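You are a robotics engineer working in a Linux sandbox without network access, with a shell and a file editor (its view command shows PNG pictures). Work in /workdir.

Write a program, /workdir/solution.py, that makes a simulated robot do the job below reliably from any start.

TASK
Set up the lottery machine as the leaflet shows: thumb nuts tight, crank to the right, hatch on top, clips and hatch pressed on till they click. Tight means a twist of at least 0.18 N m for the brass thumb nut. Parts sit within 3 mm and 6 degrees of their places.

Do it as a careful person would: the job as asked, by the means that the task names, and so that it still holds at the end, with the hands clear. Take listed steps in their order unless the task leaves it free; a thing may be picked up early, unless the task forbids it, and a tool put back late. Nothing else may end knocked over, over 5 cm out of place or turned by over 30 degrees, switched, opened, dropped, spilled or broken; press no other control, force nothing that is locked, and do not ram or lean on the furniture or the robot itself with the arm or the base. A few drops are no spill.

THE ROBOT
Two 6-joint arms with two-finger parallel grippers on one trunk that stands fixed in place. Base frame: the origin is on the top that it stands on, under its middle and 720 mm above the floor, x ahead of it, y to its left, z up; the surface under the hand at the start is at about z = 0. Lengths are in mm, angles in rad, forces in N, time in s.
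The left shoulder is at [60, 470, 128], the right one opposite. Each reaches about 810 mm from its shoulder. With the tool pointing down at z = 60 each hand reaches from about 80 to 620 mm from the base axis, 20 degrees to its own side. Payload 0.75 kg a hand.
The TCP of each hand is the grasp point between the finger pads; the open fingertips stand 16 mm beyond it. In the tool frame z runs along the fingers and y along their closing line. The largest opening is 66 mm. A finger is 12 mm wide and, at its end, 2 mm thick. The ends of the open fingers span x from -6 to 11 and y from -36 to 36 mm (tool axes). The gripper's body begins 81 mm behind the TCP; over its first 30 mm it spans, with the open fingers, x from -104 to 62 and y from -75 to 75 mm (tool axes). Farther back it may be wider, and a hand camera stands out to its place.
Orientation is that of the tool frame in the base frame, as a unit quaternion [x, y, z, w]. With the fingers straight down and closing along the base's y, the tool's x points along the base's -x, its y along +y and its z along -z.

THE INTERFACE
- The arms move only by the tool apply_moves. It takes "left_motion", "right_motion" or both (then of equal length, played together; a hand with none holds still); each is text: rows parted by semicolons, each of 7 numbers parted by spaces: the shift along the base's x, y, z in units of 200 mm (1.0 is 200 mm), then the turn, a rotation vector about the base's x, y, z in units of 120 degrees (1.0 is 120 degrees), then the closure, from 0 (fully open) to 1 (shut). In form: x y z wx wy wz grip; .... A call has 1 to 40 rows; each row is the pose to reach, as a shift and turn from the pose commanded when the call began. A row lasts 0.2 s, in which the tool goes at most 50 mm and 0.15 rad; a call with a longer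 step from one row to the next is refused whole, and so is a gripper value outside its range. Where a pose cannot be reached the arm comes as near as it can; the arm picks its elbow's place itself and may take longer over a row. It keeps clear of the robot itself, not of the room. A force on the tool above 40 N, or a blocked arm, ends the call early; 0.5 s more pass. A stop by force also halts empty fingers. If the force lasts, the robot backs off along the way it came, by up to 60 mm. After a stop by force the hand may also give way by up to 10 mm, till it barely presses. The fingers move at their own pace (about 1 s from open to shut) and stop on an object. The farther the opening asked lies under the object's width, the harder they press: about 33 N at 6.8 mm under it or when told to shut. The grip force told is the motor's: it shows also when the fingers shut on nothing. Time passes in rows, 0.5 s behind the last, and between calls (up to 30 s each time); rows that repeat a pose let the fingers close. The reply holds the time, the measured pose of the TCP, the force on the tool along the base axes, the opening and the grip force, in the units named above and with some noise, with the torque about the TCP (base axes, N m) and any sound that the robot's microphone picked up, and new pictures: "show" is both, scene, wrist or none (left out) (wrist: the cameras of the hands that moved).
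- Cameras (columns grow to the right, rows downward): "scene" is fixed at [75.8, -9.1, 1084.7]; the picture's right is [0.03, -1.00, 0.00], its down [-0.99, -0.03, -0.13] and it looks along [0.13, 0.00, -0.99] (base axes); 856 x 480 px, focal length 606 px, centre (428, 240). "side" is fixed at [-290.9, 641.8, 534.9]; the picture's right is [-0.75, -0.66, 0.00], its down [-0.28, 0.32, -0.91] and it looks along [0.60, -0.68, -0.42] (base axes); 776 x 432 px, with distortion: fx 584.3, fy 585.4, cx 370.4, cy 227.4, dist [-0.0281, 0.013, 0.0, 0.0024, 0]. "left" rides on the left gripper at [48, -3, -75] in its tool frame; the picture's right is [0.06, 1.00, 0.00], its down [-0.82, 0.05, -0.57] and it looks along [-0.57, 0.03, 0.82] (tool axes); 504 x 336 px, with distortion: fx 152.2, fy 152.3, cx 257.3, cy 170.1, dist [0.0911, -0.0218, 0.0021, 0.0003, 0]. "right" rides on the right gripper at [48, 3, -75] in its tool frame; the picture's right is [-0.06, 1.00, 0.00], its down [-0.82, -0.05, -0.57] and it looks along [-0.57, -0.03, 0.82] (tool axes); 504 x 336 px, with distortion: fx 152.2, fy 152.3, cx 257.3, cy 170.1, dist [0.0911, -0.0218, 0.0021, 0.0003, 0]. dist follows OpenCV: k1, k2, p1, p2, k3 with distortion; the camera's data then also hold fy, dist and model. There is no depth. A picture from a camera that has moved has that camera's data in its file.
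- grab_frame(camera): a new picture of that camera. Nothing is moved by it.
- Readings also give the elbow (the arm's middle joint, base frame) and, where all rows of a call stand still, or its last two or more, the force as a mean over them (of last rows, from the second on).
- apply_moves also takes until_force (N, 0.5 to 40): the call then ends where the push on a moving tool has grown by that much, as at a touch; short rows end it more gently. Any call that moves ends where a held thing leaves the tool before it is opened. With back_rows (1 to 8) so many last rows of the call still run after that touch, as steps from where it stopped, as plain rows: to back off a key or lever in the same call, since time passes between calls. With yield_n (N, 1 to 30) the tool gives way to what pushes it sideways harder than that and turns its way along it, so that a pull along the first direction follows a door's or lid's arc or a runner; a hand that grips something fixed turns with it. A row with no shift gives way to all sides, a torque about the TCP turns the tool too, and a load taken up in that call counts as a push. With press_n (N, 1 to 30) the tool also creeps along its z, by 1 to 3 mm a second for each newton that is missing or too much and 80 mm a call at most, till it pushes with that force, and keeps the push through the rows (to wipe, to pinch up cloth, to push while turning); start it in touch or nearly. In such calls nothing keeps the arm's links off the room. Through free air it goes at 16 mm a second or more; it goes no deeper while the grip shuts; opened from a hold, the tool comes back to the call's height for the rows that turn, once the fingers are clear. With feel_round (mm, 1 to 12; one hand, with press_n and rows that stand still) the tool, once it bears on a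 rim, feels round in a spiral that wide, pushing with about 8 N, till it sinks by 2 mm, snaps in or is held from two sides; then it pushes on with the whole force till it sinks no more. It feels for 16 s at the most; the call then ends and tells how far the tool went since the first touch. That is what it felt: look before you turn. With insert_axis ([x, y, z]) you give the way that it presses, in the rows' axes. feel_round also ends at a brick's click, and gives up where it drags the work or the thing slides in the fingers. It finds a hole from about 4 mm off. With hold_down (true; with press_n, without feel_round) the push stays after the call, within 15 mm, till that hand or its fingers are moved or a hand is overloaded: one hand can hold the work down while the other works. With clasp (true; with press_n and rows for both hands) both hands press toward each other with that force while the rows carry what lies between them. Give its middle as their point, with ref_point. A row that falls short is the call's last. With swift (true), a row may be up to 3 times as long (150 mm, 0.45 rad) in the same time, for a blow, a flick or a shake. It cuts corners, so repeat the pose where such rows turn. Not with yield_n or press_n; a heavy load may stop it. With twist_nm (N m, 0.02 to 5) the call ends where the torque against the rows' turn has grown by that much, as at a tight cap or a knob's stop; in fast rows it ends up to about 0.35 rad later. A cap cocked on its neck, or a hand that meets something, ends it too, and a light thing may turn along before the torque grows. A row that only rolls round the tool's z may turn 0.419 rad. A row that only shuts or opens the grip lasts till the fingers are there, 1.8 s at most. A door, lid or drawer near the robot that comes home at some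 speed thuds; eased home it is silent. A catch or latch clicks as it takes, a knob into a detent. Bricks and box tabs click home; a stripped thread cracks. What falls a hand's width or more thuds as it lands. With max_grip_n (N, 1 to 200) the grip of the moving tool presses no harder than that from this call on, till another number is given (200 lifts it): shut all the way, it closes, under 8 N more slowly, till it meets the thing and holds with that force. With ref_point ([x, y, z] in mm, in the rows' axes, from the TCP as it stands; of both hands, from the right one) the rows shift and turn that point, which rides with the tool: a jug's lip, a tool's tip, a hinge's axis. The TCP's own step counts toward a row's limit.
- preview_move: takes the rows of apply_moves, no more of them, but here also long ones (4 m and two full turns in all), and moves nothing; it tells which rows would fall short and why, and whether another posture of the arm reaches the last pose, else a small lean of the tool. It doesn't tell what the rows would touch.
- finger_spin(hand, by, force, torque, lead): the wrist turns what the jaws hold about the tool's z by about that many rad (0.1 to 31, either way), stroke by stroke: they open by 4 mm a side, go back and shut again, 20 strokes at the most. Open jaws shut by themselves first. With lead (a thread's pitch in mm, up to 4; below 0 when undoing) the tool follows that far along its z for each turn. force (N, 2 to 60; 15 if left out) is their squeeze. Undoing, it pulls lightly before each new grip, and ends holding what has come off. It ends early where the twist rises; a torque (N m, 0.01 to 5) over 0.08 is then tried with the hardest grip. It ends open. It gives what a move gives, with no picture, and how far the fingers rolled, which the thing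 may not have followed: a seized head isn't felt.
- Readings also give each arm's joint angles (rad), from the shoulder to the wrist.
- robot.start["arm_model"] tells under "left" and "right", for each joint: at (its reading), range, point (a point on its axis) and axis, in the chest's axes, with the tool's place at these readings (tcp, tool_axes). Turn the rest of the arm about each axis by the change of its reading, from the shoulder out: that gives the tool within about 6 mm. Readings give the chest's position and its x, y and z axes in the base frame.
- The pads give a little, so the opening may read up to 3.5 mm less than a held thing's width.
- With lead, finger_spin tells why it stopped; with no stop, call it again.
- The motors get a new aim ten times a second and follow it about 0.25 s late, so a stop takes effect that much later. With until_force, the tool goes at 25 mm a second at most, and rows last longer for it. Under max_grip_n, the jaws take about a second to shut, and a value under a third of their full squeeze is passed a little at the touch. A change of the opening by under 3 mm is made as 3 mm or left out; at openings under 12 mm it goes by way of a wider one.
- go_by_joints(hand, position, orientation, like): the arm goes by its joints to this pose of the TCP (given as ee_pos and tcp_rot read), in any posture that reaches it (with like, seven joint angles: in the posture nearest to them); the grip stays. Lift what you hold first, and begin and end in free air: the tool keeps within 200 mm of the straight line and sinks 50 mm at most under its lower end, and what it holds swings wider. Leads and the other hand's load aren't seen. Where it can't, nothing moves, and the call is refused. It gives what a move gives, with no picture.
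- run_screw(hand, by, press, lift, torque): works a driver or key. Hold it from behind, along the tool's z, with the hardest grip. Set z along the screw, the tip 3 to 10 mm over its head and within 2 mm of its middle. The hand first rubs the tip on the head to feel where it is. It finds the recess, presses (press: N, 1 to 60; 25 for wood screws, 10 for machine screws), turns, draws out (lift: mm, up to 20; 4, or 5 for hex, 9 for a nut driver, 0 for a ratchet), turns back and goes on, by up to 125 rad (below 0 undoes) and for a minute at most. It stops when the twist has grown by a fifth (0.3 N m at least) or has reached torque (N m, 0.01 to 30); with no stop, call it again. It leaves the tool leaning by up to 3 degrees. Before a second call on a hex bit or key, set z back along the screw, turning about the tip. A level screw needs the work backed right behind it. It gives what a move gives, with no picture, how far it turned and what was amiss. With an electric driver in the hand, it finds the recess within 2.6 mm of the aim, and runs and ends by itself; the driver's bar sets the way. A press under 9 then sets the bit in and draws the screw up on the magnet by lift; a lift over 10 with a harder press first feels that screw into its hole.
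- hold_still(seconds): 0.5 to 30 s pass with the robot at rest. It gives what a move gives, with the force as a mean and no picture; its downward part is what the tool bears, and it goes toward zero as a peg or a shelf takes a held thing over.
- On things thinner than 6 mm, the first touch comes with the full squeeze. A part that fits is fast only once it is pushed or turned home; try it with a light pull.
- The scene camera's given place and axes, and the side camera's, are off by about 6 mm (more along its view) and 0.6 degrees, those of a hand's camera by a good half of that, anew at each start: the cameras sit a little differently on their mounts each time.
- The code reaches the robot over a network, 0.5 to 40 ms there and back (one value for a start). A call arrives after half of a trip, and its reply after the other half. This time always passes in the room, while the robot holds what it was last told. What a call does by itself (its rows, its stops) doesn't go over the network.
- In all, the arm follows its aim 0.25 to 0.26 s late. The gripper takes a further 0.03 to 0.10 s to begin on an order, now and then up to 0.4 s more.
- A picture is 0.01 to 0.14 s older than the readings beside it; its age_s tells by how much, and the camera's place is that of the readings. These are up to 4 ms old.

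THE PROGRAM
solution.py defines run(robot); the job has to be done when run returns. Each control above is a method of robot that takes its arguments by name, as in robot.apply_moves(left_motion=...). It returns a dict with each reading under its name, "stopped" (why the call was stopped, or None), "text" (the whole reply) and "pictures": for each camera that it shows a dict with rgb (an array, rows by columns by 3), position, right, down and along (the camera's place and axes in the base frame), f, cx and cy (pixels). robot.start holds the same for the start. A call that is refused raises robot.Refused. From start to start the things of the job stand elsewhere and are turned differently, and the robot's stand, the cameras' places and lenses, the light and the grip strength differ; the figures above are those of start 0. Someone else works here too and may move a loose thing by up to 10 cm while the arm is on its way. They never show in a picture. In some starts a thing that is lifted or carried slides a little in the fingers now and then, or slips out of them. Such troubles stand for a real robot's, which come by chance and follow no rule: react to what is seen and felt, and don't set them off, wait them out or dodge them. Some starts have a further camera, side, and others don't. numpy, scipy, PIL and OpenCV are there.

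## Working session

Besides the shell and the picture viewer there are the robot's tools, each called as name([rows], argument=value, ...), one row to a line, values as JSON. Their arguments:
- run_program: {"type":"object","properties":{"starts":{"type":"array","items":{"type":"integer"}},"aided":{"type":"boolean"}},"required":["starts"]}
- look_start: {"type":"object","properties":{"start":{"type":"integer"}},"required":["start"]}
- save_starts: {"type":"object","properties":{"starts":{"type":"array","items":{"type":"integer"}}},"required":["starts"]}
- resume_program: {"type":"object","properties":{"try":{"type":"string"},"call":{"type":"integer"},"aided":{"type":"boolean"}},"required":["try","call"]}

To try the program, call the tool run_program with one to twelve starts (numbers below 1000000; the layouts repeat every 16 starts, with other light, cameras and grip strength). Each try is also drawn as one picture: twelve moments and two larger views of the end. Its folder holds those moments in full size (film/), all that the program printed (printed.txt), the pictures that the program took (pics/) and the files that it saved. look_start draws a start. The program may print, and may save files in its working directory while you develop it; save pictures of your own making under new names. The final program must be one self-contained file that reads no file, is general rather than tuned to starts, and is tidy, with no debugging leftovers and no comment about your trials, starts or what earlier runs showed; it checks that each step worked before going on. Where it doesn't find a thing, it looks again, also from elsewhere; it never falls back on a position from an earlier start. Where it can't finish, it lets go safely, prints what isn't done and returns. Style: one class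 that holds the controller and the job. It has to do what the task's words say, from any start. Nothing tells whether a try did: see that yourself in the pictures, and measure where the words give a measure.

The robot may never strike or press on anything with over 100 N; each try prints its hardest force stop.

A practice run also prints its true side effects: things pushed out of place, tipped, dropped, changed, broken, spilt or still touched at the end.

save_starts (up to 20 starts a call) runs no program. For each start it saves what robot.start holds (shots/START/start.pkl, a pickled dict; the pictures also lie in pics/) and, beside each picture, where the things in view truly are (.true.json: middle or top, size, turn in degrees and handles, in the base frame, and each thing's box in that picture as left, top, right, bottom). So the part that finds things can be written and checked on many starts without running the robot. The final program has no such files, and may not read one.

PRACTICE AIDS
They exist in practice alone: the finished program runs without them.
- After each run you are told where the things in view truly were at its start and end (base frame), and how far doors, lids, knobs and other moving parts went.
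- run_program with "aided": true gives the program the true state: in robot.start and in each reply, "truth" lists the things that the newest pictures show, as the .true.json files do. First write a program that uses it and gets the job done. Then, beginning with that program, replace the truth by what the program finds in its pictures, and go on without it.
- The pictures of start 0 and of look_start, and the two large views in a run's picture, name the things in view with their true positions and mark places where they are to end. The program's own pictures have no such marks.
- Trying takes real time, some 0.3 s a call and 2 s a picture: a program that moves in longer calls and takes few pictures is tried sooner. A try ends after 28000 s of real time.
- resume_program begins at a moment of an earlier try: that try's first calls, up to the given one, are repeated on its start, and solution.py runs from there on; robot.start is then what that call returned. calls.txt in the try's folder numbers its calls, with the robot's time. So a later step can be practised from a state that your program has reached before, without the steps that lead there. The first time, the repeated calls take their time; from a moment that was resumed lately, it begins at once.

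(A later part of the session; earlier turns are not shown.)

run_program(starts=[65,66,67,68,69,70,71,72,74,77,78,79], aided=true)

```text
start 65: the program ran to its end; ended at 1690 s after 842 calls; force stops 0; side effects: none; picture: runs/031_start65/film.png
truly, at the start (base frame, mm): lottery plinth middle [292.0, -68.0, 23.0], turned -88.0 degrees; drum upright middle [380.0, 138.0, 71.0], turned 90.0 degrees; drum upright middle [380.0, -278.0, 71.0], turned -90.0 degrees; red lottery drum middle [362.0, 299.0, 78.0], turned -90.0 degrees; green ball dish middle [275.0, -280.0, 19.0], turned -90.0 degrees; prize sign middle [385.0, -400.0, 78.0], turned -90.0 degrees; brass hand bell middle [211.0, 364.0, 55.0], turned 172.0 degrees; brass thumb nut middle [245.0, 120.0, 17.0], turned -90.0 degrees; black axle clip middle [245.0, 180.0, 18.0], turned -90.0 degrees; brass thumb nut middle [184.0, -260.0, 17.0], turned 9.0 degrees; black axle clip middle [127.0, -306.0, 10.0], turned 36.0 degrees; gold drum hatch middle [240.0, 250.0, 22.0], turned -90.0 degrees; lottery machine leaflet middle [567.0, -98.0, 133.0], turned -91.0 degrees; large lottery parts board middle [320.0, 255.0, 4.0], turned -90.0 degrees; small lottery parts board middle [295.0, -325.0, 15.0], turned -90.0 degrees
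truly, at the end (base frame, mm): lottery plinth middle [293.0, -72.0, 23.0], turned -88.0 degrees; drum upright middle [330.0, -3.0, 85.0], turned 92.0 degrees; drum upright middle [335.0, -138.0, 85.0], turned -88.0 degrees; red lottery drum middle [334.0, -91.0, 134.0], turned -88.0 degrees; green ball dish middle [235.0, -73.0, 33.0], turned -88.0 degrees; prize sign middle [236.0, 17.0, 92.0], turned -88.0 degrees; brass hand bell middle [241.0, -160.0, 69.0], turned -121.0 degrees; brass thumb nut middle [330.0, 15.0, 39.0], turned -132.0 degrees; black axle clip middle [334.0, -110.0, 150.0], turned -88.0 degrees; brass thumb nut middle [335.0, -156.0, 39.0], turned 53.0 degrees; black axle clip middle [331.0, -31.0, 150.0], turned -89.0 degrees; gold drum hatch middle [335.0, -70.0, 210.0], turned 97.0 degrees; small lottery parts board middle [295.0, -325.0, 15.0], turned -90.0 degrees; large lottery parts board middle [320.0, 255.0, 4.0], turned -90.0 degrees

start 66: the program ran to its end; ended at 1389 s after 661 calls; force stops 0; side effects: none; picture: runs/031_start66/film.png
truly, at the start (base frame, mm): lottery plinth middle [289.0, -67.0, 23.0], turned -88.0 degrees; drum upright middle [380.0, 138.0, 71.0], turned 90.0 degrees; drum upright middle [380.0, -278.0, 71.0], turned -90.0 degrees; red lottery drum middle [362.0, 299.0, 78.0], turned -90.0 degrees; green ball dish middle [275.0, -280.0, 19.0], turned -90.0 degrees; prize sign middle [385.0, -400.0, 78.0], turned -90.0 degrees; brass hand bell middle [185.0, 329.0, 51.0], turned -109.0 degrees; brass thumb nut middle [245.0, 120.0, 17.0], turned -90.0 degrees; black axle clip middle [245.0, 180.0, 18.0], turned -90.0 degrees; brass thumb nut middle [205.0, -259.0, 17.0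], turned -123.0 degrees; black axle clip middle [200.0, -385.0, 18.0], turned -90.0 degrees; gold drum hatch middle [240.0, 250.0, 22.0], turned -90.0 degrees; large lottery parts board middle [320.0, 255.0, 4.0], turned -90.0 degrees; lottery machine leaflet middle [555.0, -100.0, 133.0], turned -90.0 degrees; small lottery parts board middle [295.0, -325.0, 15.0], turned -90.0 degrees
truly, at the end (base frame, mm): lottery plinth middle [292.0, -72.0, 23.0], turned -89.0 degrees; drum upright middle [331.0, -4.0, 85.0], turned 91.0 degrees; drum upright middle [333.0, -139.0, 85.0], turned -89.0 degrees; red lottery drum middle [333.0, -93.0, 134.0], turned -89.0 degrees; green ball dish middle [234.0, -73.0, 33.0], turned -89.0 degrees; prize sign middle [237.0, 17.0, 92.0], turned -89.0 degrees; brass hand bell middle [239.0, -161.0, 69.0], turned 1.0 degrees; brass thumb nut middle [331.0, 14.0, 38.0], turned -142.0 degrees; black axle clip middle [331.0, -32.0, 150.0], turned 91.0 degrees; brass thumb nut middle [333.0, -158.0, 38.0], turned -130.0 degrees; black axle clip middle [333.0, -111.0, 150.0], turned 91.0 degrees; gold drum hatch middle [335.0, -72.0, 210.0], turned 96.0 degrees; small lottery parts board middle [295.0, -325.0, 15.0], turned -90.0 degrees; large lottery parts board middle [320.0, 255.0, 4.0], turned -90.0 degrees

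start 67: the program ran to its end; ended at 1457 s after 775 calls; force stops 1, the hardest at 40 N; side effects: none; picture: runs/031_start67/film.png
truly, at the start (base frame, mm): lottery plinth middle [267.0, -60.0, 23.0], turned -103.0 degrees; drum upright middle [367.0, 147.0, 71.0], turned 91.0 degrees; drum upright middle [380.0, -278.0, 71.0], turned -90.0 degrees; red lottery drum middle [347.0, 307.0, 78.0], turned -89.0 degrees; green ball dish middle [275.0, -280.0, 19.0], turned -90.0 degrees; prize sign middle [385.0, -400.0, 78.0], turned -90.0 degrees; brass hand bell middle [228.0, 386.0, 55.0], turned 118.0 degrees; brass thumb nut middle [233.0, 127.0, 17.0], turned -89.0 degrees; black axle clip middle [232.0, 187.0, 18.0], turned -89.0 degrees; brass thumb nut middle [180.0, -253.0, 17.0], turned -77.0 degrees; black axle clip middle [200.0, -385.0, 18.0], turned -90.0 degrees; gold drum hatch middle [226.0, 257.0, 22.0], turned -89.0 degrees; lottery machine leaflet middle [558.0, -47.0, 133.0], turned -90.0 degrees; large lottery parts board middle [306.0, 263.0, 4.0], turned -89.0 degrees; small lottery parts board middle [295.0, -325.0, 15.0], turned -90.0 degrees
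truly, at the end (base frame, mm): lottery plinth middle [268.0, -62.0, 23.0], turned -105.0 degrees; drum upright middle [324.0, -7.0, 85.0], turned 75.0 degrees; drum upright middle [290.0, -137.0, 85.0], turned -105.0 degrees; red lottery drum middle [302.0, -92.0, 134.0], turned -105.0 degrees; green ball dish middle [213.0, -48.0, 33.0], turned -105.0 degrees; prize sign middle [240.0, 39.0, 92.0], turned -105.0 degrees; brass hand bell middle [194.0, -133.0, 69.0], turned 134.0 degrees; brass thumb nut middle [329.0, 11.0, 38.0], turned -157.0 degrees; black axle clip middle [317.0, -34.0, 150.0], turned 76.0 degrees; brass thumb nut middle [285.0, -155.0, 39.0], turned -34.0 degrees; black axle clip middle [297.0, -110.0, 150.0], turned 74.0 degrees; gold drum hatch middle [309.0, -72.0, 210.0], turned 96.0 degrees; small lottery parts board middle [295.0, -325.0, 15.0], turned -90.0 degrees; large lottery parts board middle [306.0, 263.0, 4.0], turned -89.0 degrees

start 68: the program ran to its end; ended at 2477 s after 990 calls; force stops 0; side effects: none; picture: runs/031_start68/film.png
truly, at the start (base frame, mm): lottery plinth middle [294.0, -61.0, 23.0], turned -92.0 degrees; drum upright middle [380.0, 138.0, 71.0], turned 90.0 degrees; drum upright middle [380.0, -278.0, 71.0], turned -90.0 degrees; red lottery drum middle [362.0, 299.0, 78.0], turned -90.0 degrees; green ball dish middle [292.0, -286.0, 19.0], turned 93.0 degrees; prize sign middle [385.0, -400.0, 78.0], turned -90.0 degrees; brass hand bell middle [187.0, 335.0, 52.0], turned 136.0 degrees; brass thumb nut middle [245.0, 120.0, 17.0], turned -90.0 degrees; black axle clip middle [245.0, 180.0, 18.0], turned -90.0 degrees; brass thumb nut middle [195.0, -295.0,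 17.0], turned -90.0 degrees; black axle clip middle [200.0, -385.0, 18.0], turned -90.0 degrees; gold drum hatch middle [240.0, 250.0, 22.0], turned -90.0 degrees; lottery machine leaflet middle [555.0, -50.0, 133.0], turned -90.0 degrees; large lottery parts board middle [320.0, 255.0, 4.0], turned -90.0 degrees; small lottery parts board middle [295.0, -325.0, 15.0], turned -90.0 degrees
truly, at the end (base frame, mm): lottery plinth middle [299.0, -69.0, 23.0], turned -94.0 degrees; drum upright middle [343.0, -5.0, 85.0], turned 86.0 degrees; drum upright middle [334.0, -140.0, 85.0], turned -94.0 degrees; red lottery drum middle [338.0, -94.0, 134.0], turned -94.0 degrees; green ball dish middle [240.0, -66.0, 33.0], turned 86.0 degrees; prize sign middle [385.0, -400.0, 78.0], turned -90.0 degrees; brass hand bell middle [187.0, 335.0, 52.0], turned 136.0 degrees; brass thumb nut middle [345.0, 14.0, 38.0], turned -146.0 degrees; black axle clip middle [341.0, -28.0, 149.0], turned 86.0 degrees; brass thumb nut middle [333.0, -158.0, 39.0], turned 0.0 degrees; black axle clip middle [200.0, -385.0, 18.0], turned -90.0 degrees; gold drum hatch middle [240.0, 250.0, 22.0], turned -90.0 degrees; small lottery parts board middle [295.0, -325.0, 15.0], turned -90.0 degrees; large lottery parts board middle [320.0, 255.0, 4.0], turned -90.0 degrees

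start 69: the program ran to its end; ended at 1528 s after 698 calls; force stops 0; side effects: none; picture: runs/031_start69/film.png
truly, at the start (base frame, mm): lottery plinth middle [300.0, -50.0, 23.0], turned -90.0 degrees; drum upright middle [380.0, 138.0, 71.0], turned 90.0 degrees; drum upright middle [380.0, -278.0, 71.0], turned -90.0 degrees; red lottery drum middle [362.0, 299.0, 78.0], turned -90.0 degrees; green ball dish middle [260.0, -228.0, 19.0], turned -169.0 degrees; prize sign middle [385.0, -400.0, 78.0], turned -90.0 degrees; brass hand bell middle [178.0, 335.0, 50.0], turned -51.0 degrees; brass thumb nut middle [245.0, 120.0, 17.0], turned -90.0 degrees; black axle clip middle [245.0, 180.0, 18.0], turned -90.0 degrees; brass thumb nut middle [176.0, -293.0, 17.0], turned 76.0 degrees; black axle clip middle [223.0, -374.0, 18.0], turned -137.0 degrees; gold drum hatch middle [227.0, 256.0, 22.0], turned 54.0 degrees; lottery machine leaflet middle [574.0, -55.0, 133.0], turned -93.0 degrees; large lottery parts board middle [320.0, 255.0, 4.0], turned -90.0 degrees; small lottery parts board middle [295.0, -325.0, 15.0], turned -90.0 degrees
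truly, at the end (base frame, mm): lottery plinth middle [298.0, -47.0, 23.0], turned -92.0 degrees; drum upright middle [340.0, 19.0, 84.0], turned 88.0 degrees; drum upright middle [335.0, -116.0, 85.0], turned -92.0 degrees; red lottery drum middle [337.0, -69.0, 134.0], turned -92.0 degrees; green ball dish middle [239.0, -45.0, 33.0], turned -92.0 degrees; prize sign middle [247.0, 45.0, 92.0], turned -92.0 degrees; brass hand bell middle [240.0, -132.0, 69.0], turned 71.0 degrees; brass thumb nut middle [341.0, 38.0, 38.0], turned -146.0 degrees; black axle clip middle [339.0, -9.0, 150.0], turned 88.0 degrees; brass thumb nut middle [334.0, -134.0, 38.0], turned 84.0 degrees; black axle clip middle [336.0, -88.0, 150.0], turned 87.0 degrees; gold drum hatch middle [341.0, -48.0, 210.0], turned -155.0 degrees; small lottery parts board middle [295.0, -325.0, 15.0], turned -90.0 degrees; large lottery parts board middle [320.0, 255.0, 4.0], turned -90.0 degrees

start 70: the program ran to its end; ended at 2592 s after 894 calls; force stops 0; side effects: none; picture: runs/031_start70/film.png
truly, at the start (base frame, mm): lottery plinth middle [283.0, -159.0, 23.0], turned -95.0 degrees; drum upright middle [380.0, 38.0, 71.0], turned 90.0 degrees; drum upright middle [380.0, -378.0, 71.0], turned -90.0 degrees; red lottery drum middle [362.0, 199.0, 78.0], turned -90.0 degrees; green ball dish middle [277.0, -399.0, 19.0], turned 119.0 degrees; prize sign middle [385.0, -500.0, 78.0], turned -90.0 degrees; brass hand bell middle [147.0, 261.0, 47.0], turned 125.0 degrees; brass thumb nut middle [245.0, 20.0, 17.0], turned -90.0 degrees; black axle clip middle [245.0, 80.0, 18.0], turned -90.0 degrees; brass thumb nut middle [195.0, -395.0, 17.0], turned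 -90.0 degrees; black axle clip middle [226.0, -496.0, 18.0], turned 79.0 degrees; gold drum hatch middle [227.0, 130.0, 22.0], turned 91.0 degrees; large lottery parts board middle [320.0, 155.0, 4.0], turned -90.0 degrees; lottery machine leaflet middle [573.0, -235.0, 133.0], turned -90.0 degrees; small lottery parts board middle [295.0, -425.0, 15.0], turned -90.0 degrees
truly, at the end (base frame, mm): lottery plinth middle [283.0, -162.0, 23.0], turned -96.0 degrees; drum upright middle [329.0, -99.0, 85.0], turned 84.0 degrees; drum upright middle [316.0, -233.0, 85.0], turned -96.0 degrees; red lottery drum middle [321.0, -188.0, 134.0], turned -96.0 degrees; green ball dish middle [225.0, -156.0, 33.0], turned -95.0 degrees; prize sign middle [386.0, -500.0, 78.0], turned -90.0 degrees; brass hand bell middle [147.0, 261.0, 47.0], turned 125.0 degrees; brass thumb nut middle [331.0, -81.0, 38.0], turned 81.0 degrees; black axle clip middle [328.0, -129.0, 169.0], turned -96.0 degrees; brass thumb nut middle [314.0, -252.0, 39.0], turned 111.0 degrees; black axle clip middle [326.0, -127.0, 150.0], turned 83.0 degrees; gold drum hatch middle [227.0, 130.0, 22.0], turned 91.0 degrees; small lottery parts board middle [296.0, -425.0, 15.0], turned -90.0 degrees

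start 71: the program ran to its end; ended at 1611 s after 797 calls; force stops 0; side effects: none; picture: runs/031_start71/film.png
truly, at the start (base frame, mm): lottery plinth middle [271.0, 43.0, 23.0], turned -96.0 degrees; drum upright middle [380.0, 238.0, 71.0], turned 90.0 degrees; drum upright middle [380.0, -178.0, 71.0], turned -90.0 degrees; red lottery drum middle [362.0, 399.0, 78.0], turned -90.0 degrees; green ball dish middle [275.0, -180.0, 19.0], turned -90.0 degrees; prize sign middle [385.0, -300.0, 78.0], turned -90.0 degrees; brass hand bell middle [43.0, 311.0, 47.0], turned -75.0 degrees; brass thumb nut middle [245.0, 220.0, 17.0], turned -90.0 degrees; black axle clip middle [245.0, 280.0, 18.0], turned -90.0 degrees; brass thumb nut middle [195.0, -195.0, 17.0], turned -90.0 degrees; black axle clip middle [124.0, -212.0, 10.0], turned -73.0 degrees; gold drum hatch middle [240.0, 350.0, 22.0], turned -90.0 degrees; large lottery parts board middle [320.0, 355.0, 4.0], turned -90.0 degrees; small lottery parts board middle [295.0, -225.0, 15.0], turned -90.0 degrees; lottery machine leaflet middle [555.0, 50.0, 133.0], turned -90.0 degrees
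truly, at the end (base frame, mm): lottery plinth middle [274.0, 43.0, 23.0], turned -97.0 degrees; drum upright middle [322.0, 105.0, 85.0], turned 83.0 degrees; drum upright middle [305.0, -29.0, 84.0], turned -97.0 degrees; red lottery drum middle [311.0, 16.0, 134.0], turned -98.0 degrees; green ball dish middle [217.0, 51.0, 33.0], turned -97.0 degrees; prize sign middle [231.0, 139.0, 92.0], turned -97.0 degrees; brass hand bell middle [208.0, -37.0, 69.0], turned -64.0 degrees; brass thumb nut middle [324.0, 123.0, 39.0], turned -136.0 degrees; black axle clip middle [319.0, 77.0, 150.0], turned 83.0 degrees; brass thumb nut middle [302.0, -47.0, 38.0], turned -106.0 degrees; black axle clip middle [308.0, -1.0, 150.0], turned 83.0 degrees; gold drum hatch middle [316.0, 37.0, 210.0], turned 36.0 degrees; large lottery parts board middle [320.0, 355.0, 4.0], turned -90.0 degrees; small lottery parts board middle [295.0, -225.0, 15.0], turned -90.0 degrees

start 72: the program ran to its end; ended at 1403 s after 704 calls; force stops 0; side effects: none; picture: runs/031_start72/film.png
truly, at the start (base frame, mm): lottery plinth middle [285.0, -69.0, 23.0], turned -90.0 degrees; drum upright middle [366.0, 147.0, 71.0], turned 89.0 degrees; drum upright middle [380.0, -278.0, 71.0], turned -90.0 degrees; red lottery drum middle [352.0, 308.0, 78.0], turned -91.0 degrees; green ball dish middle [275.0, -280.0, 19.0], turned -90.0 degrees; prize sign middle [385.0, -400.0, 78.0], turned -90.0 degrees; brass hand bell middle [231.0, 386.0, 55.0], turned -36.0 degrees; brass thumb nut middle [231.0, 132.0, 17.0], turned -91.0 degrees; black axle clip middle [232.0, 192.0, 18.0], turned -91.0 degrees; brass thumb nut middle [183.0, -251.0, 17.0], turned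 -58.0 degrees; black axle clip middle [200.0, -385.0, 18.0], turned -90.0 degrees; gold drum hatch middle [229.0, 262.0, 22.0], turned -91.0 degrees; lottery machine leaflet middle [563.0, -76.0, 133.0], turned -89.0 degrees; large lottery parts board middle [309.0, 265.0, 4.0], turned -91.0 degrees; small lottery parts board middle [295.0, -325.0, 15.0], turned -90.0 degrees
truly, at the end (base frame, mm): lottery plinth middle [285.0, -71.0, 23.0], turned -89.0 degrees; drum upright middle [324.0, -3.0, 84.0], turned 91.0 degrees; drum upright middle [325.0, -138.0, 84.0], turned -89.0 degrees; red lottery drum middle [325.0, -91.0, 134.0], turned -89.0 degrees; green ball dish middle [227.0, -71.0, 33.0], turned -89.0 degrees; prize sign middle [230.0, 18.0, 92.0], turned -90.0 degrees; brass hand bell middle [232.0, -159.0, 69.0], turned 27.0 degrees; brass thumb nut middle [324.0, 16.0, 38.0], turned -144.0 degrees; black axle clip middle [324.0, -31.0, 150.0], turned 90.0 degrees; brass thumb nut middle [326.0, -156.0, 38.0], turned -54.0 degrees; black axle clip middle [325.0, -110.0, 150.0], turned 91.0 degrees; gold drum hatch middle [328.0, -70.0, 210.0], turned 95.0 degrees; small lottery parts board middle [295.0, -325.0, 15.0], turned -90.0 degrees; large lottery parts board middle [309.0, 265.0, 4.0], turned -91.0 degrees

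start 74: the program ran to its end; ended at 1758 s after 927 calls; force stops 3, the hardest at 44 N; side effects: none; picture: runs/031_start74/film.png
truly, at the start (base frame, mm): lottery plinth middle [294.0, 4.0, 23.0], turned -91.0 degrees; drum upright middle [380.0, 188.0, 71.0], turned 90.0 degrees; drum upright middle [380.0, -228.0, 71.0], turned -90.0 degrees; red lottery drum middle [362.0, 349.0, 78.0], turned -90.0 degrees; green ball dish middle [257.0, -178.0, 19.0], turned -161.0 degrees; prize sign middle [385.0, -350.0, 78.0], turned -90.0 degrees; brass hand bell middle [186.0, 425.0, 51.0], turned -128.0 degrees; brass thumb nut middle [231.0, 185.0, 17.0], turned -52.0 degrees; black axle clip middle [245.0, 230.0, 18.0], turned -90.0 degrees; brass thumb nut middle [195.0, -245.0, 17.0], turned -90.0 degrees; black axle clip middle [200.0, -335.0, 18.0], turned -90.0 degrees; gold drum hatch middle [240.0, 300.0, 22.0], turned -90.0 degrees; large lottery parts board middle [320.0, 305.0, 4.0], turned -90.0 degrees; small lottery parts board middle [295.0, -275.0, 15.0], turned -90.0 degrees; lottery machine leaflet middle [555.0, 0.0, 133.0], turned -90.0 degrees
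truly, at the end (base frame, mm): lottery plinth middle [298.0, 6.0, 23.0], turned -93.0 degrees; drum upright middle [342.0, 71.0, 85.0], turned 87.0 degrees; drum upright middle [334.0, -64.0, 85.0], turned -93.0 degrees; red lottery drum middle [337.0, -17.0, 134.0], turned -93.0 degrees; green ball dish middle [240.0, 9.0, 33.0], turned 87.0 degrees; prize sign middle [385.0, -350.0, 78.0], turned -90.0 degrees; brass hand bell middle [186.0, 424.0, 51.0], turned -129.0 degrees; brass thumb nut middle [343.0, 89.0, 39.0], turned -69.0 degrees; black axle clip middle [340.0, 43.0, 150.0], turned 87.0 degrees; brass thumb nut middle [333.0, -83.0, 39.0], turned -89.0 degrees; black axle clip middle [65.0, 229.0, 10.0], turned -80.0 degrees; gold drum hatch middle [240.0, 300.0, 22.0], turned -90.0 degrees; large lottery parts board middle [320.0, 305.0, 4.0], turned -90.0 degrees; small lottery parts board middle [295.0, -275.0, 15.0], turned -90.0 degrees

start 77: the program ran to its end; ended at 1528 s after 624 calls; force stops 0; side effects: none; picture: runs/031_start77/film.png
truly, at the start (base frame, mm): lottery plinth middle [294.0, -50.0, 23.0], turned -89.0 degrees; drum upright middle [380.0, 138.0, 71.0], turned 90.0 degrees; drum upright middle [380.0, -278.0, 71.0], turned -90.0 degrees; red lottery drum middle [362.0, 299.0, 78.0], turned -90.0 degrees; green ball dish middle [278.0, -238.0, 19.0], turned 73.0 degrees; prize sign middle [385.0, -400.0, 78.0], turned -90.0 degrees; brass hand bell middle [210.0, 353.0, 55.0], turned -69.0 degrees; brass thumb nut middle [245.0, 120.0, 17.0], turned -90.0 degrees; black axle clip middle [245.0, 180.0, 18.0], turned -90.0 degrees; brass thumb nut middle [181.0, -295.0, 17.0], turned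 -118.0 degrees; black axle clip middle [200.0, -385.0, 18.0], turned -90.0 degrees; gold drum hatch middle [240.0, 250.0, 22.0], turned -90.0 degrees; large lottery parts board middle [320.0, 255.0, 4.0], turned -90.0 degrees; lottery machine leaflet middle [563.0, -55.0, 133.0], turned -89.0 degrees; small lottery parts board middle [295.0, -325.0, 15.0], turned -90.0 degrees
truly, at the end (base frame, mm): lottery plinth middle [295.0, -50.0, 23.0], turned -90.0 degrees; drum upright middle [334.0, 18.0, 85.0], turned 90.0 degrees; drum upright middle [335.0, -117.0, 85.0], turned -90.0 degrees; red lottery drum middle [335.0, -71.0, 134.0], turned -89.0 degrees; green ball dish middle [237.0, -50.0, 33.0], turned 91.0 degrees; prize sign middle [385.0, -400.0, 78.0], turned -90.0 degrees; brass hand bell middle [210.0, 353.0, 55.0], turned -69.0 degrees; brass thumb nut middle [335.0, 36.0, 39.0], turned -18.0 degrees; black axle clip middle [335.0, -10.0, 150.0], turned 90.0 degrees; brass thumb nut middle [335.0, -136.0, 39.0], turned -97.0 degrees; black axle clip middle [228.0, 89.0, 15.0], turned -90.0 degrees; gold drum hatch middle [240.0, 250.0, 22.0], turned -90.0 degrees; small lottery parts board middle [295.0, -325.0, 15.0], turned -90.0 degrees; large lottery parts board middle [320.0, 255.0, 4.0], turned -90.0 degrees

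start 78: the program ran to its end; ended at 1716 s after 848 calls; force stops 0; side effects: none; picture: runs/031_start78/film.png
truly, at the start (base frame, mm): lottery plinth middle [258.0, -105.0, 23.0], turned 179.0 degrees; drum upright middle [380.0, 138.0, 71.0], turned 90.0 degrees; drum upright middle [380.0, -278.0, 71.0], turned -90.0 degrees; red lottery drum middle [362.0, 299.0, 78.0], turned -90.0 degrees; green ball dish middle [275.0, -280.0, 19.0], turned -90.0 degrees; prize sign middle [385.0, -400.0, 78.0], turned -90.0 degrees; brass hand bell middle [236.0, 369.0, 55.0], turned 170.0 degrees; brass thumb nut middle [245.0, 120.0, 17.0], turned -90.0 degrees; black axle clip middle [245.0, 180.0, 18.0], turned -90.0 degrees; brass thumb nut middle [207.0, -298.0, 17.0], turned 53.0 degrees; black axle clip middle [200.0, -385.0, 18.0], turned -90.0 degrees; gold drum hatch middle [240.0, 250.0, 22.0], turned -90.0 degrees; large lottery parts board middle [320.0, 255.0, 4.0], turned -90.0 degrees; lottery machine leaflet middle [568.0, -57.0, 133.0], turned -92.0 degrees; small lottery parts board middle [295.0, -325.0, 15.0], turned -90.0 degrees
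truly, at the end (base frame, mm): lottery plinth middle [260.0, -105.0, 23.0], turned 178.0 degrees; drum upright middle [192.0, -143.0, 84.0], turned 178.0 degrees; drum upright middle [326.0, -148.0, 85.0], turned -1.0 degrees; red lottery drum middle [238.0, -145.0, 134.0], turned 178.0 degrees; green ball dish middle [262.0, -47.0, 33.0], turned 178.0 degrees; prize sign middle [351.0, -54.0, 92.0], turned 178.0 degrees; brass hand bell middle [176.0, -50.0, 69.0], turned 108.0 degrees; brass thumb nut middle [173.0, -143.0, 38.0], turned 35.0 degrees; black axle clip middle [220.0, -144.0, 150.0], turned 178.0 degrees; brass thumb nut middle [345.0, -148.0, 39.0], turned 50.0 degrees; black axle clip middle [298.0, -147.0, 150.0], turned 179.0 degrees; gold drum hatch middle [258.0, -149.0, 210.0], turned 27.0 degrees; small lottery parts board middle [295.0, -325.0, 15.0], turned -90.0 degrees; large lottery parts board middle [320.0, 255.0, 4.0], turned -90.0 degrees

start 79: the program ran to its end; ended at 2350 s after 1065 calls; force stops 1, the hardest at 44 N; side effects: none; picture: runs/031_start79/film.png
truly, at the start (base frame, mm): lottery plinth middle [278.0, -169.0, 23.0], turned -82.0 degrees; drum upright middle [380.0, 38.0, 71.0], turned 90.0 degrees; drum upright middle [380.0, -378.0, 71.0], turned -90.0 degrees; red lottery drum middle [362.0, 199.0, 78.0], turned -90.0 degrees; green ball dish middle [280.0, -406.0, 19.0], turned 169.0 degrees; prize sign middle [385.0, -500.0, 78.0], turned -90.0 degrees; brass hand bell middle [187.0, 244.0, 52.0], turned 10.0 degrees; brass thumb nut middle [233.0, 36.0, 17.0], turned -33.0 degrees; black axle clip middle [245.0, 80.0, 18.0], turned -90.0 degrees; brass thumb nut middle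 [184.0, -356.0, 17.0], turned -168.0 degrees; black axle clip middle [218.0, -482.0, 18.0], turned 95.0 degrees; gold drum hatch middle [240.0, 150.0, 22.0], turned -90.0 degrees; large lottery parts board middle [320.0, 155.0, 4.0], turned -90.0 degrees; lottery machine leaflet middle [558.0, -173.0, 133.0], turned -89.0 degrees; small lottery parts board middle [295.0, -425.0, 15.0], turned -90.0 degrees
truly, at the end (base frame, mm): lottery plinth middle [275.0, -172.0, 23.0], turned -82.0 degrees; drum upright middle [305.0, -99.0, 85.0], turned 98.0 degrees; drum upright middle [325.0, -233.0, 85.0], turned -82.0 degrees; red lottery drum middle [318.0, -187.0, 134.0], turned -82.0 degrees; green ball dish middle [218.0, -180.0, 33.0], turned -81.0 degrees; prize sign middle [385.0, -500.0, 78.0], turned -90.0 degrees; brass hand bell middle [187.0, 244.0, 52.0], turned 10.0 degrees; brass thumb nut middle [302.0, -81.0, 39.0], turned -36.0 degrees; black axle clip middle [309.0, -127.0, 150.0], turned 98.0 degrees; brass thumb nut middle [327.0, -251.0, 39.0], turned -146.0 degrees; black axle clip middle [321.0, -209.0, 150.0], turned -82.0 degrees; gold drum hatch middle [240.0, 150.0, 22.0], turned -90.0 degrees; small lottery parts board middle [295.0, -425.0, 15.0], turned -90.0 degrees
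```

```bash
cd /workdir/runs; for s in 65 66 67 68 69 70 71 72 74 77 78 79; do echo "--- $s"; grep -E '^[a-z]+: |^Not done|stopped|thud|pop|crack|STOPOVER|SITS NOT|pressed False' 031_start$s/log.txt | cut -c1-110 | uniq -c | head -24; done
```

```text
--- 65
      1   plan drum [367. 327.  -0.   0.  -0. -90.] left lean 0 cost 0.0 STOPOVER [383. 126.   8.   0.  -0. -40.] 1.9s
      1   plan clip [ 130. -299.   -0.   -0.    0.   34.] right lean 30 cost 1.9 STOPOVER [ 384.  125.    8.   -0.   -
      1 clip: there is no way to bring the clip to its place
      1   SITS NOT sign [-1.   1.1 -9.3  0.  -1.9  0.1] [('upright', [330.0, -3.0, 85.0], 92.0, 0), ('upright', [335.0
      1 sign: the sign does not sit in its place
      1   SITS NOT sign [ 3.6  0.6  5.2  0.2 -2.9  0.2] [('upright', [330.0, -3.0, 85.0], 92.0, 0), ('upright', [335.0
      1 sign: the sign does not sit in its place
--- 66
      1   plan drum [359. 328.  -0.   0.  -0. -90.] left lean 0 cost 0.0 STOPOVER [375. 131.   8.   0.  -0. -60.] 1.7s
      1 clip: there is no way to bring the clip to its place
--- 67
      1    call 478 stopped: stopped in row 8 (right hand): the force on the tool passed its limit at 40 N (the readin
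      1    call 478 ['stopped in row 8 (right hand): the force on the tool passed its limit at 40 N (the readings are 
      1   SITS NOT hatch [ 1.1  2.3 -8.1 10.4  2.5 -0.7] [('upright', [324.0, -7.0, 85.0], 75.0, 0), ('upright', [290.
--- 68
      1   plan drum [358. 336.  -0.   0.   0. -90.] left lean 0 cost 0.0 STOPOVER [373. 133.   9.   0.   0. 180.] 2.2s
      1   pressed False steps 10
      1   SITS NOT clip [ 3.8 -0.6 -0.6 -6.8 -2.4 -1. ] [('upright', [343.0, -5.0, 85.0], 86.0, 0), ('upright', [334.0
      1 clip: the clip does not sit in its place
      1   plan clip [150. 568.   0.   0.   0.  98.] left lean 15 cost 4.0 STOPOVER [372. 133.   9.   0.   0. 180.] 1.2
      1 clip: the left hand did not get through
      1   plan clip [150. 568.   0.   0.   0.  98.] left lean 15 cost 4.0 STOPOVER [372. 134.  10.   0.   0. 180.] 1.1
      1 clip: the left hand did not get through
      1   plan clip [150. 568.   0.   0.   0.  98.] left lean 15 cost 4.0 STOPOVER [ 372.  134.   10.   -0.   -0. -100
      1 clip: the left hand did not get through
      1   plan clip [150. 568.   0.   0.   0.  98.] left lean 15 cost 4.0 STOPOVER [ 372.  133.    9.   -0.   -0. -100
      1 clip: the left hand did not get through
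      1   plan clip [150. 568.   0.   0.   0.  98.] left lean 15 cost 4.0 STOPOVER [372. 134.  10.   0.   0. 180.] 0.9
      1 clip: the left hand did not get through
      1   plan clip [150. 568.   0.   0.   0.  98.] left lean 15 cost 4.0 STOPOVER [ 372.  133.    9.    0.   -0. -120
      1 clip: the left hand did not get through
      1   plan clip [150. 568.   0.   0.   0.  98.] left lean 15 cost 4.0 STOPOVER [ 372.  133.    9.   -0.   -0. -100
      1 clip: the left hand did not get through
      1   plan clip [150. 568.   0.   0.   0.  98.] left lean 15 cost 4.0 STOPOVER [ 372.  134.   10.   -0.   -0. -100
      1 clip: the left hand did not get through
      1 Not done: clip, clip, drum, hatch, drum, sign, bell, drum
--- 69
      1 clip: the machine is not where it was
      2 drum: the drum cannot be gripped as planned
--- 70
      7 upright: the upright is not where it was
      1   plan drum [361. 233.  -0.   0.   0. -90.] left lean 0 cost 0.1 STOPOVER [240.  32.   8.   0.   0.  80.] 2.1s
      1   plan clip [ 220. -482.    0.    0.   -0.   79.] right lean 40 cost 2.2 STOPOVER [ 273. -386.    9.   -0.   -
      1   pressed False steps 10
      1   SITS NOT clip [ 1.   1.1  1.3  2.5 -6.3 -0.9] [('upright', [329.0, -99.0, 85.0], 84.0, 0), ('upright', [316.
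      1 clip: the clip does not sit in its place
      1   SITS NOT clip [-3.1 -1.9 18.2  0.5  1.3  0.1] [('upright', [329.0, -99.0, 85.0], 84.0, 0), ('upright', [316.
      5 clip: the clip is not where it was
      4 clip: there is no way to bring the clip to its place
      1 Not done: clip, drum, hatch, drum, sign, bell, drum
--- 71
      1 clip: the clip is not where it was
      1 clip: the machine is not where it was
      1   SITS NOT clip [-0.7 -0.4 -3.3 -0.3  0.5  0.5] [('upright', [322.0, 105.0, 85.0], 83.0, 0), ('upright', [305.
      1 clip: the machine is not where it was
      2 drum: the drum cannot be gripped as planned
--- 72
      1   plan drum [352. 331.  -0.  -0.  -0. -91.] left lean 0 cost 0.0 STOPOVER [364. 130.   8.   0.  -0. -60.] 1.9s
      1   SITS NOT hatch [ -0.8 -13.7  -4.2   9.7   0.6   0.2] [('upright', [324.0, -3.0, 84.0], 91.0, 0), ('upright',
      1 sign: the sign is not where it was
--- 74
      4 clip: the machine is not where it was
      1   pressed False steps 10
      1 clip: the clip does not sit in its place
      1   plan clip [ 191. -328.    8.   -0.   -0.   90.] right lean 0 cost 0.1 STOPOVER [ 250. -171.    8.    0.    0
      1    call 688 stopped: stopped in row 3 (left hand): the force on the tool passed its limit at 44 N (the reading
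      1    call 688 ['stopped in row 3 (left hand): the force on the tool passed its limit at 44 N (the readings are f
      1    call 745 stopped: stopped in row 5 (left hand): the force on the tool passed its limit at 42 N (the reading
      1    call 745 ['stopped in row 5 (left hand): the force on the tool passed its limit at 42 N (the readings are f
      1 clip: the left hand was stopped
      1    call 822 stopped: stopped in row 7 (left hand): the force on the tool passed its limit at 40 N (the reading
      1    call 822 ['stopped in row 7 (left hand): the force on the tool passed its limit at 40 N (the readings are f
      1 clip: the left hand was stopped
      1   pressed False steps 10
      1    call 890 ['heard: thud']
      1   SITS NOT clip [  5.2   1.8   0.2   1.8  -5.8 -12.4] [('upright', [342.0, 71.0, 85.0], 87.0, 0), ('upright', 
      1 clip: the clip does not sit in its place
      1 clip: the clip is not where it was
      1 Not done: clip, clip, drum, hatch, drum, sign, bell, drum
--- 77
      1   plan drum [361. 323.   0.  -0.  -0. -89.] left lean 0 cost 0.0 STOPOVER [243. 119.   8.   0.   0. 100.] 2.0s
      1   plan clip [ 203. -384.    8.   -0.    0.   90.] right lean 20 cost 0.8 STOPOVER [ 241.  122.    7.    0.    
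      9 clip: the clip is not where it was
      1 Not done: clip, drum, hatch, drum, sign, bell, drum
--- 78
      1   plan nut [238. 115.  -0.   0.   0.  -0.] right lean 20 cost 1.4 STOPOVER [ 371. -265.    7.    0.    0.   45
      1   SITS NOT clip [-1.5 -0.3 -2.9  0.4 -4.1  0.8] [('upright', [192.0, -143.0, 84.0], 178.0, 0), ('upright', [32
      1 clip: the clip cannot be gripped as planned
      1 clip: the clip does not sit in the hand
      1   SITS NOT hatch [  0.2 -29.9  -8.9  24.3  -0.2  -0. ] [('upright', [192.0, -143.0, 84.0], 178.0, 0), ('uprigh
--- 79
      1    call 180 stopped: stopped in row 8 (right hand): the force on the tool passed its limit at 44 N (the readin
      1    call 180 ['stopped in row 8 (right hand): the force on the tool passed its limit at 44 N (the readings are 
      1 nut: the right hand was stopped
      2 nut: the nut does not go in
      1   plan drum [369. 215.   0.   0.  -0. -90.] left lean 0 cost 0.0 STOPOVER [ 240.   32.    8.   -0.   -0. -160.
      1 drum: the drum cannot be gripped as planned
      1   plan clip [ 225. -486.    8.   -0.   -0.   98.] right lean 50 cost 3.4 STOPOVER [ 285. -410.    8.    0.   -
      1 clip: the machine is not where it was
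      1   SITS NOT clip [-1.6  0.2 -3.2  0.  -1.7 -0.4] [('upright', [305.0, -99.0, 85.0], 98.0, 0), ('upright', [325.
      1 clip: the machine is not where it was
      1   pressed False steps 10
      1   SITS NOT clip [ 2.4 -0.8 -2.1  0.   4.3  0. ] [('upright', [305.0, -99.0, 85.0], 98.0, 0), ('upright', [325.
      1 clip: the clip does not sit in its place
      7 clip: there is no way to bring the clip to its place
      1 Not done: clip, drum, hatch, drum, sign, bell, drum
```

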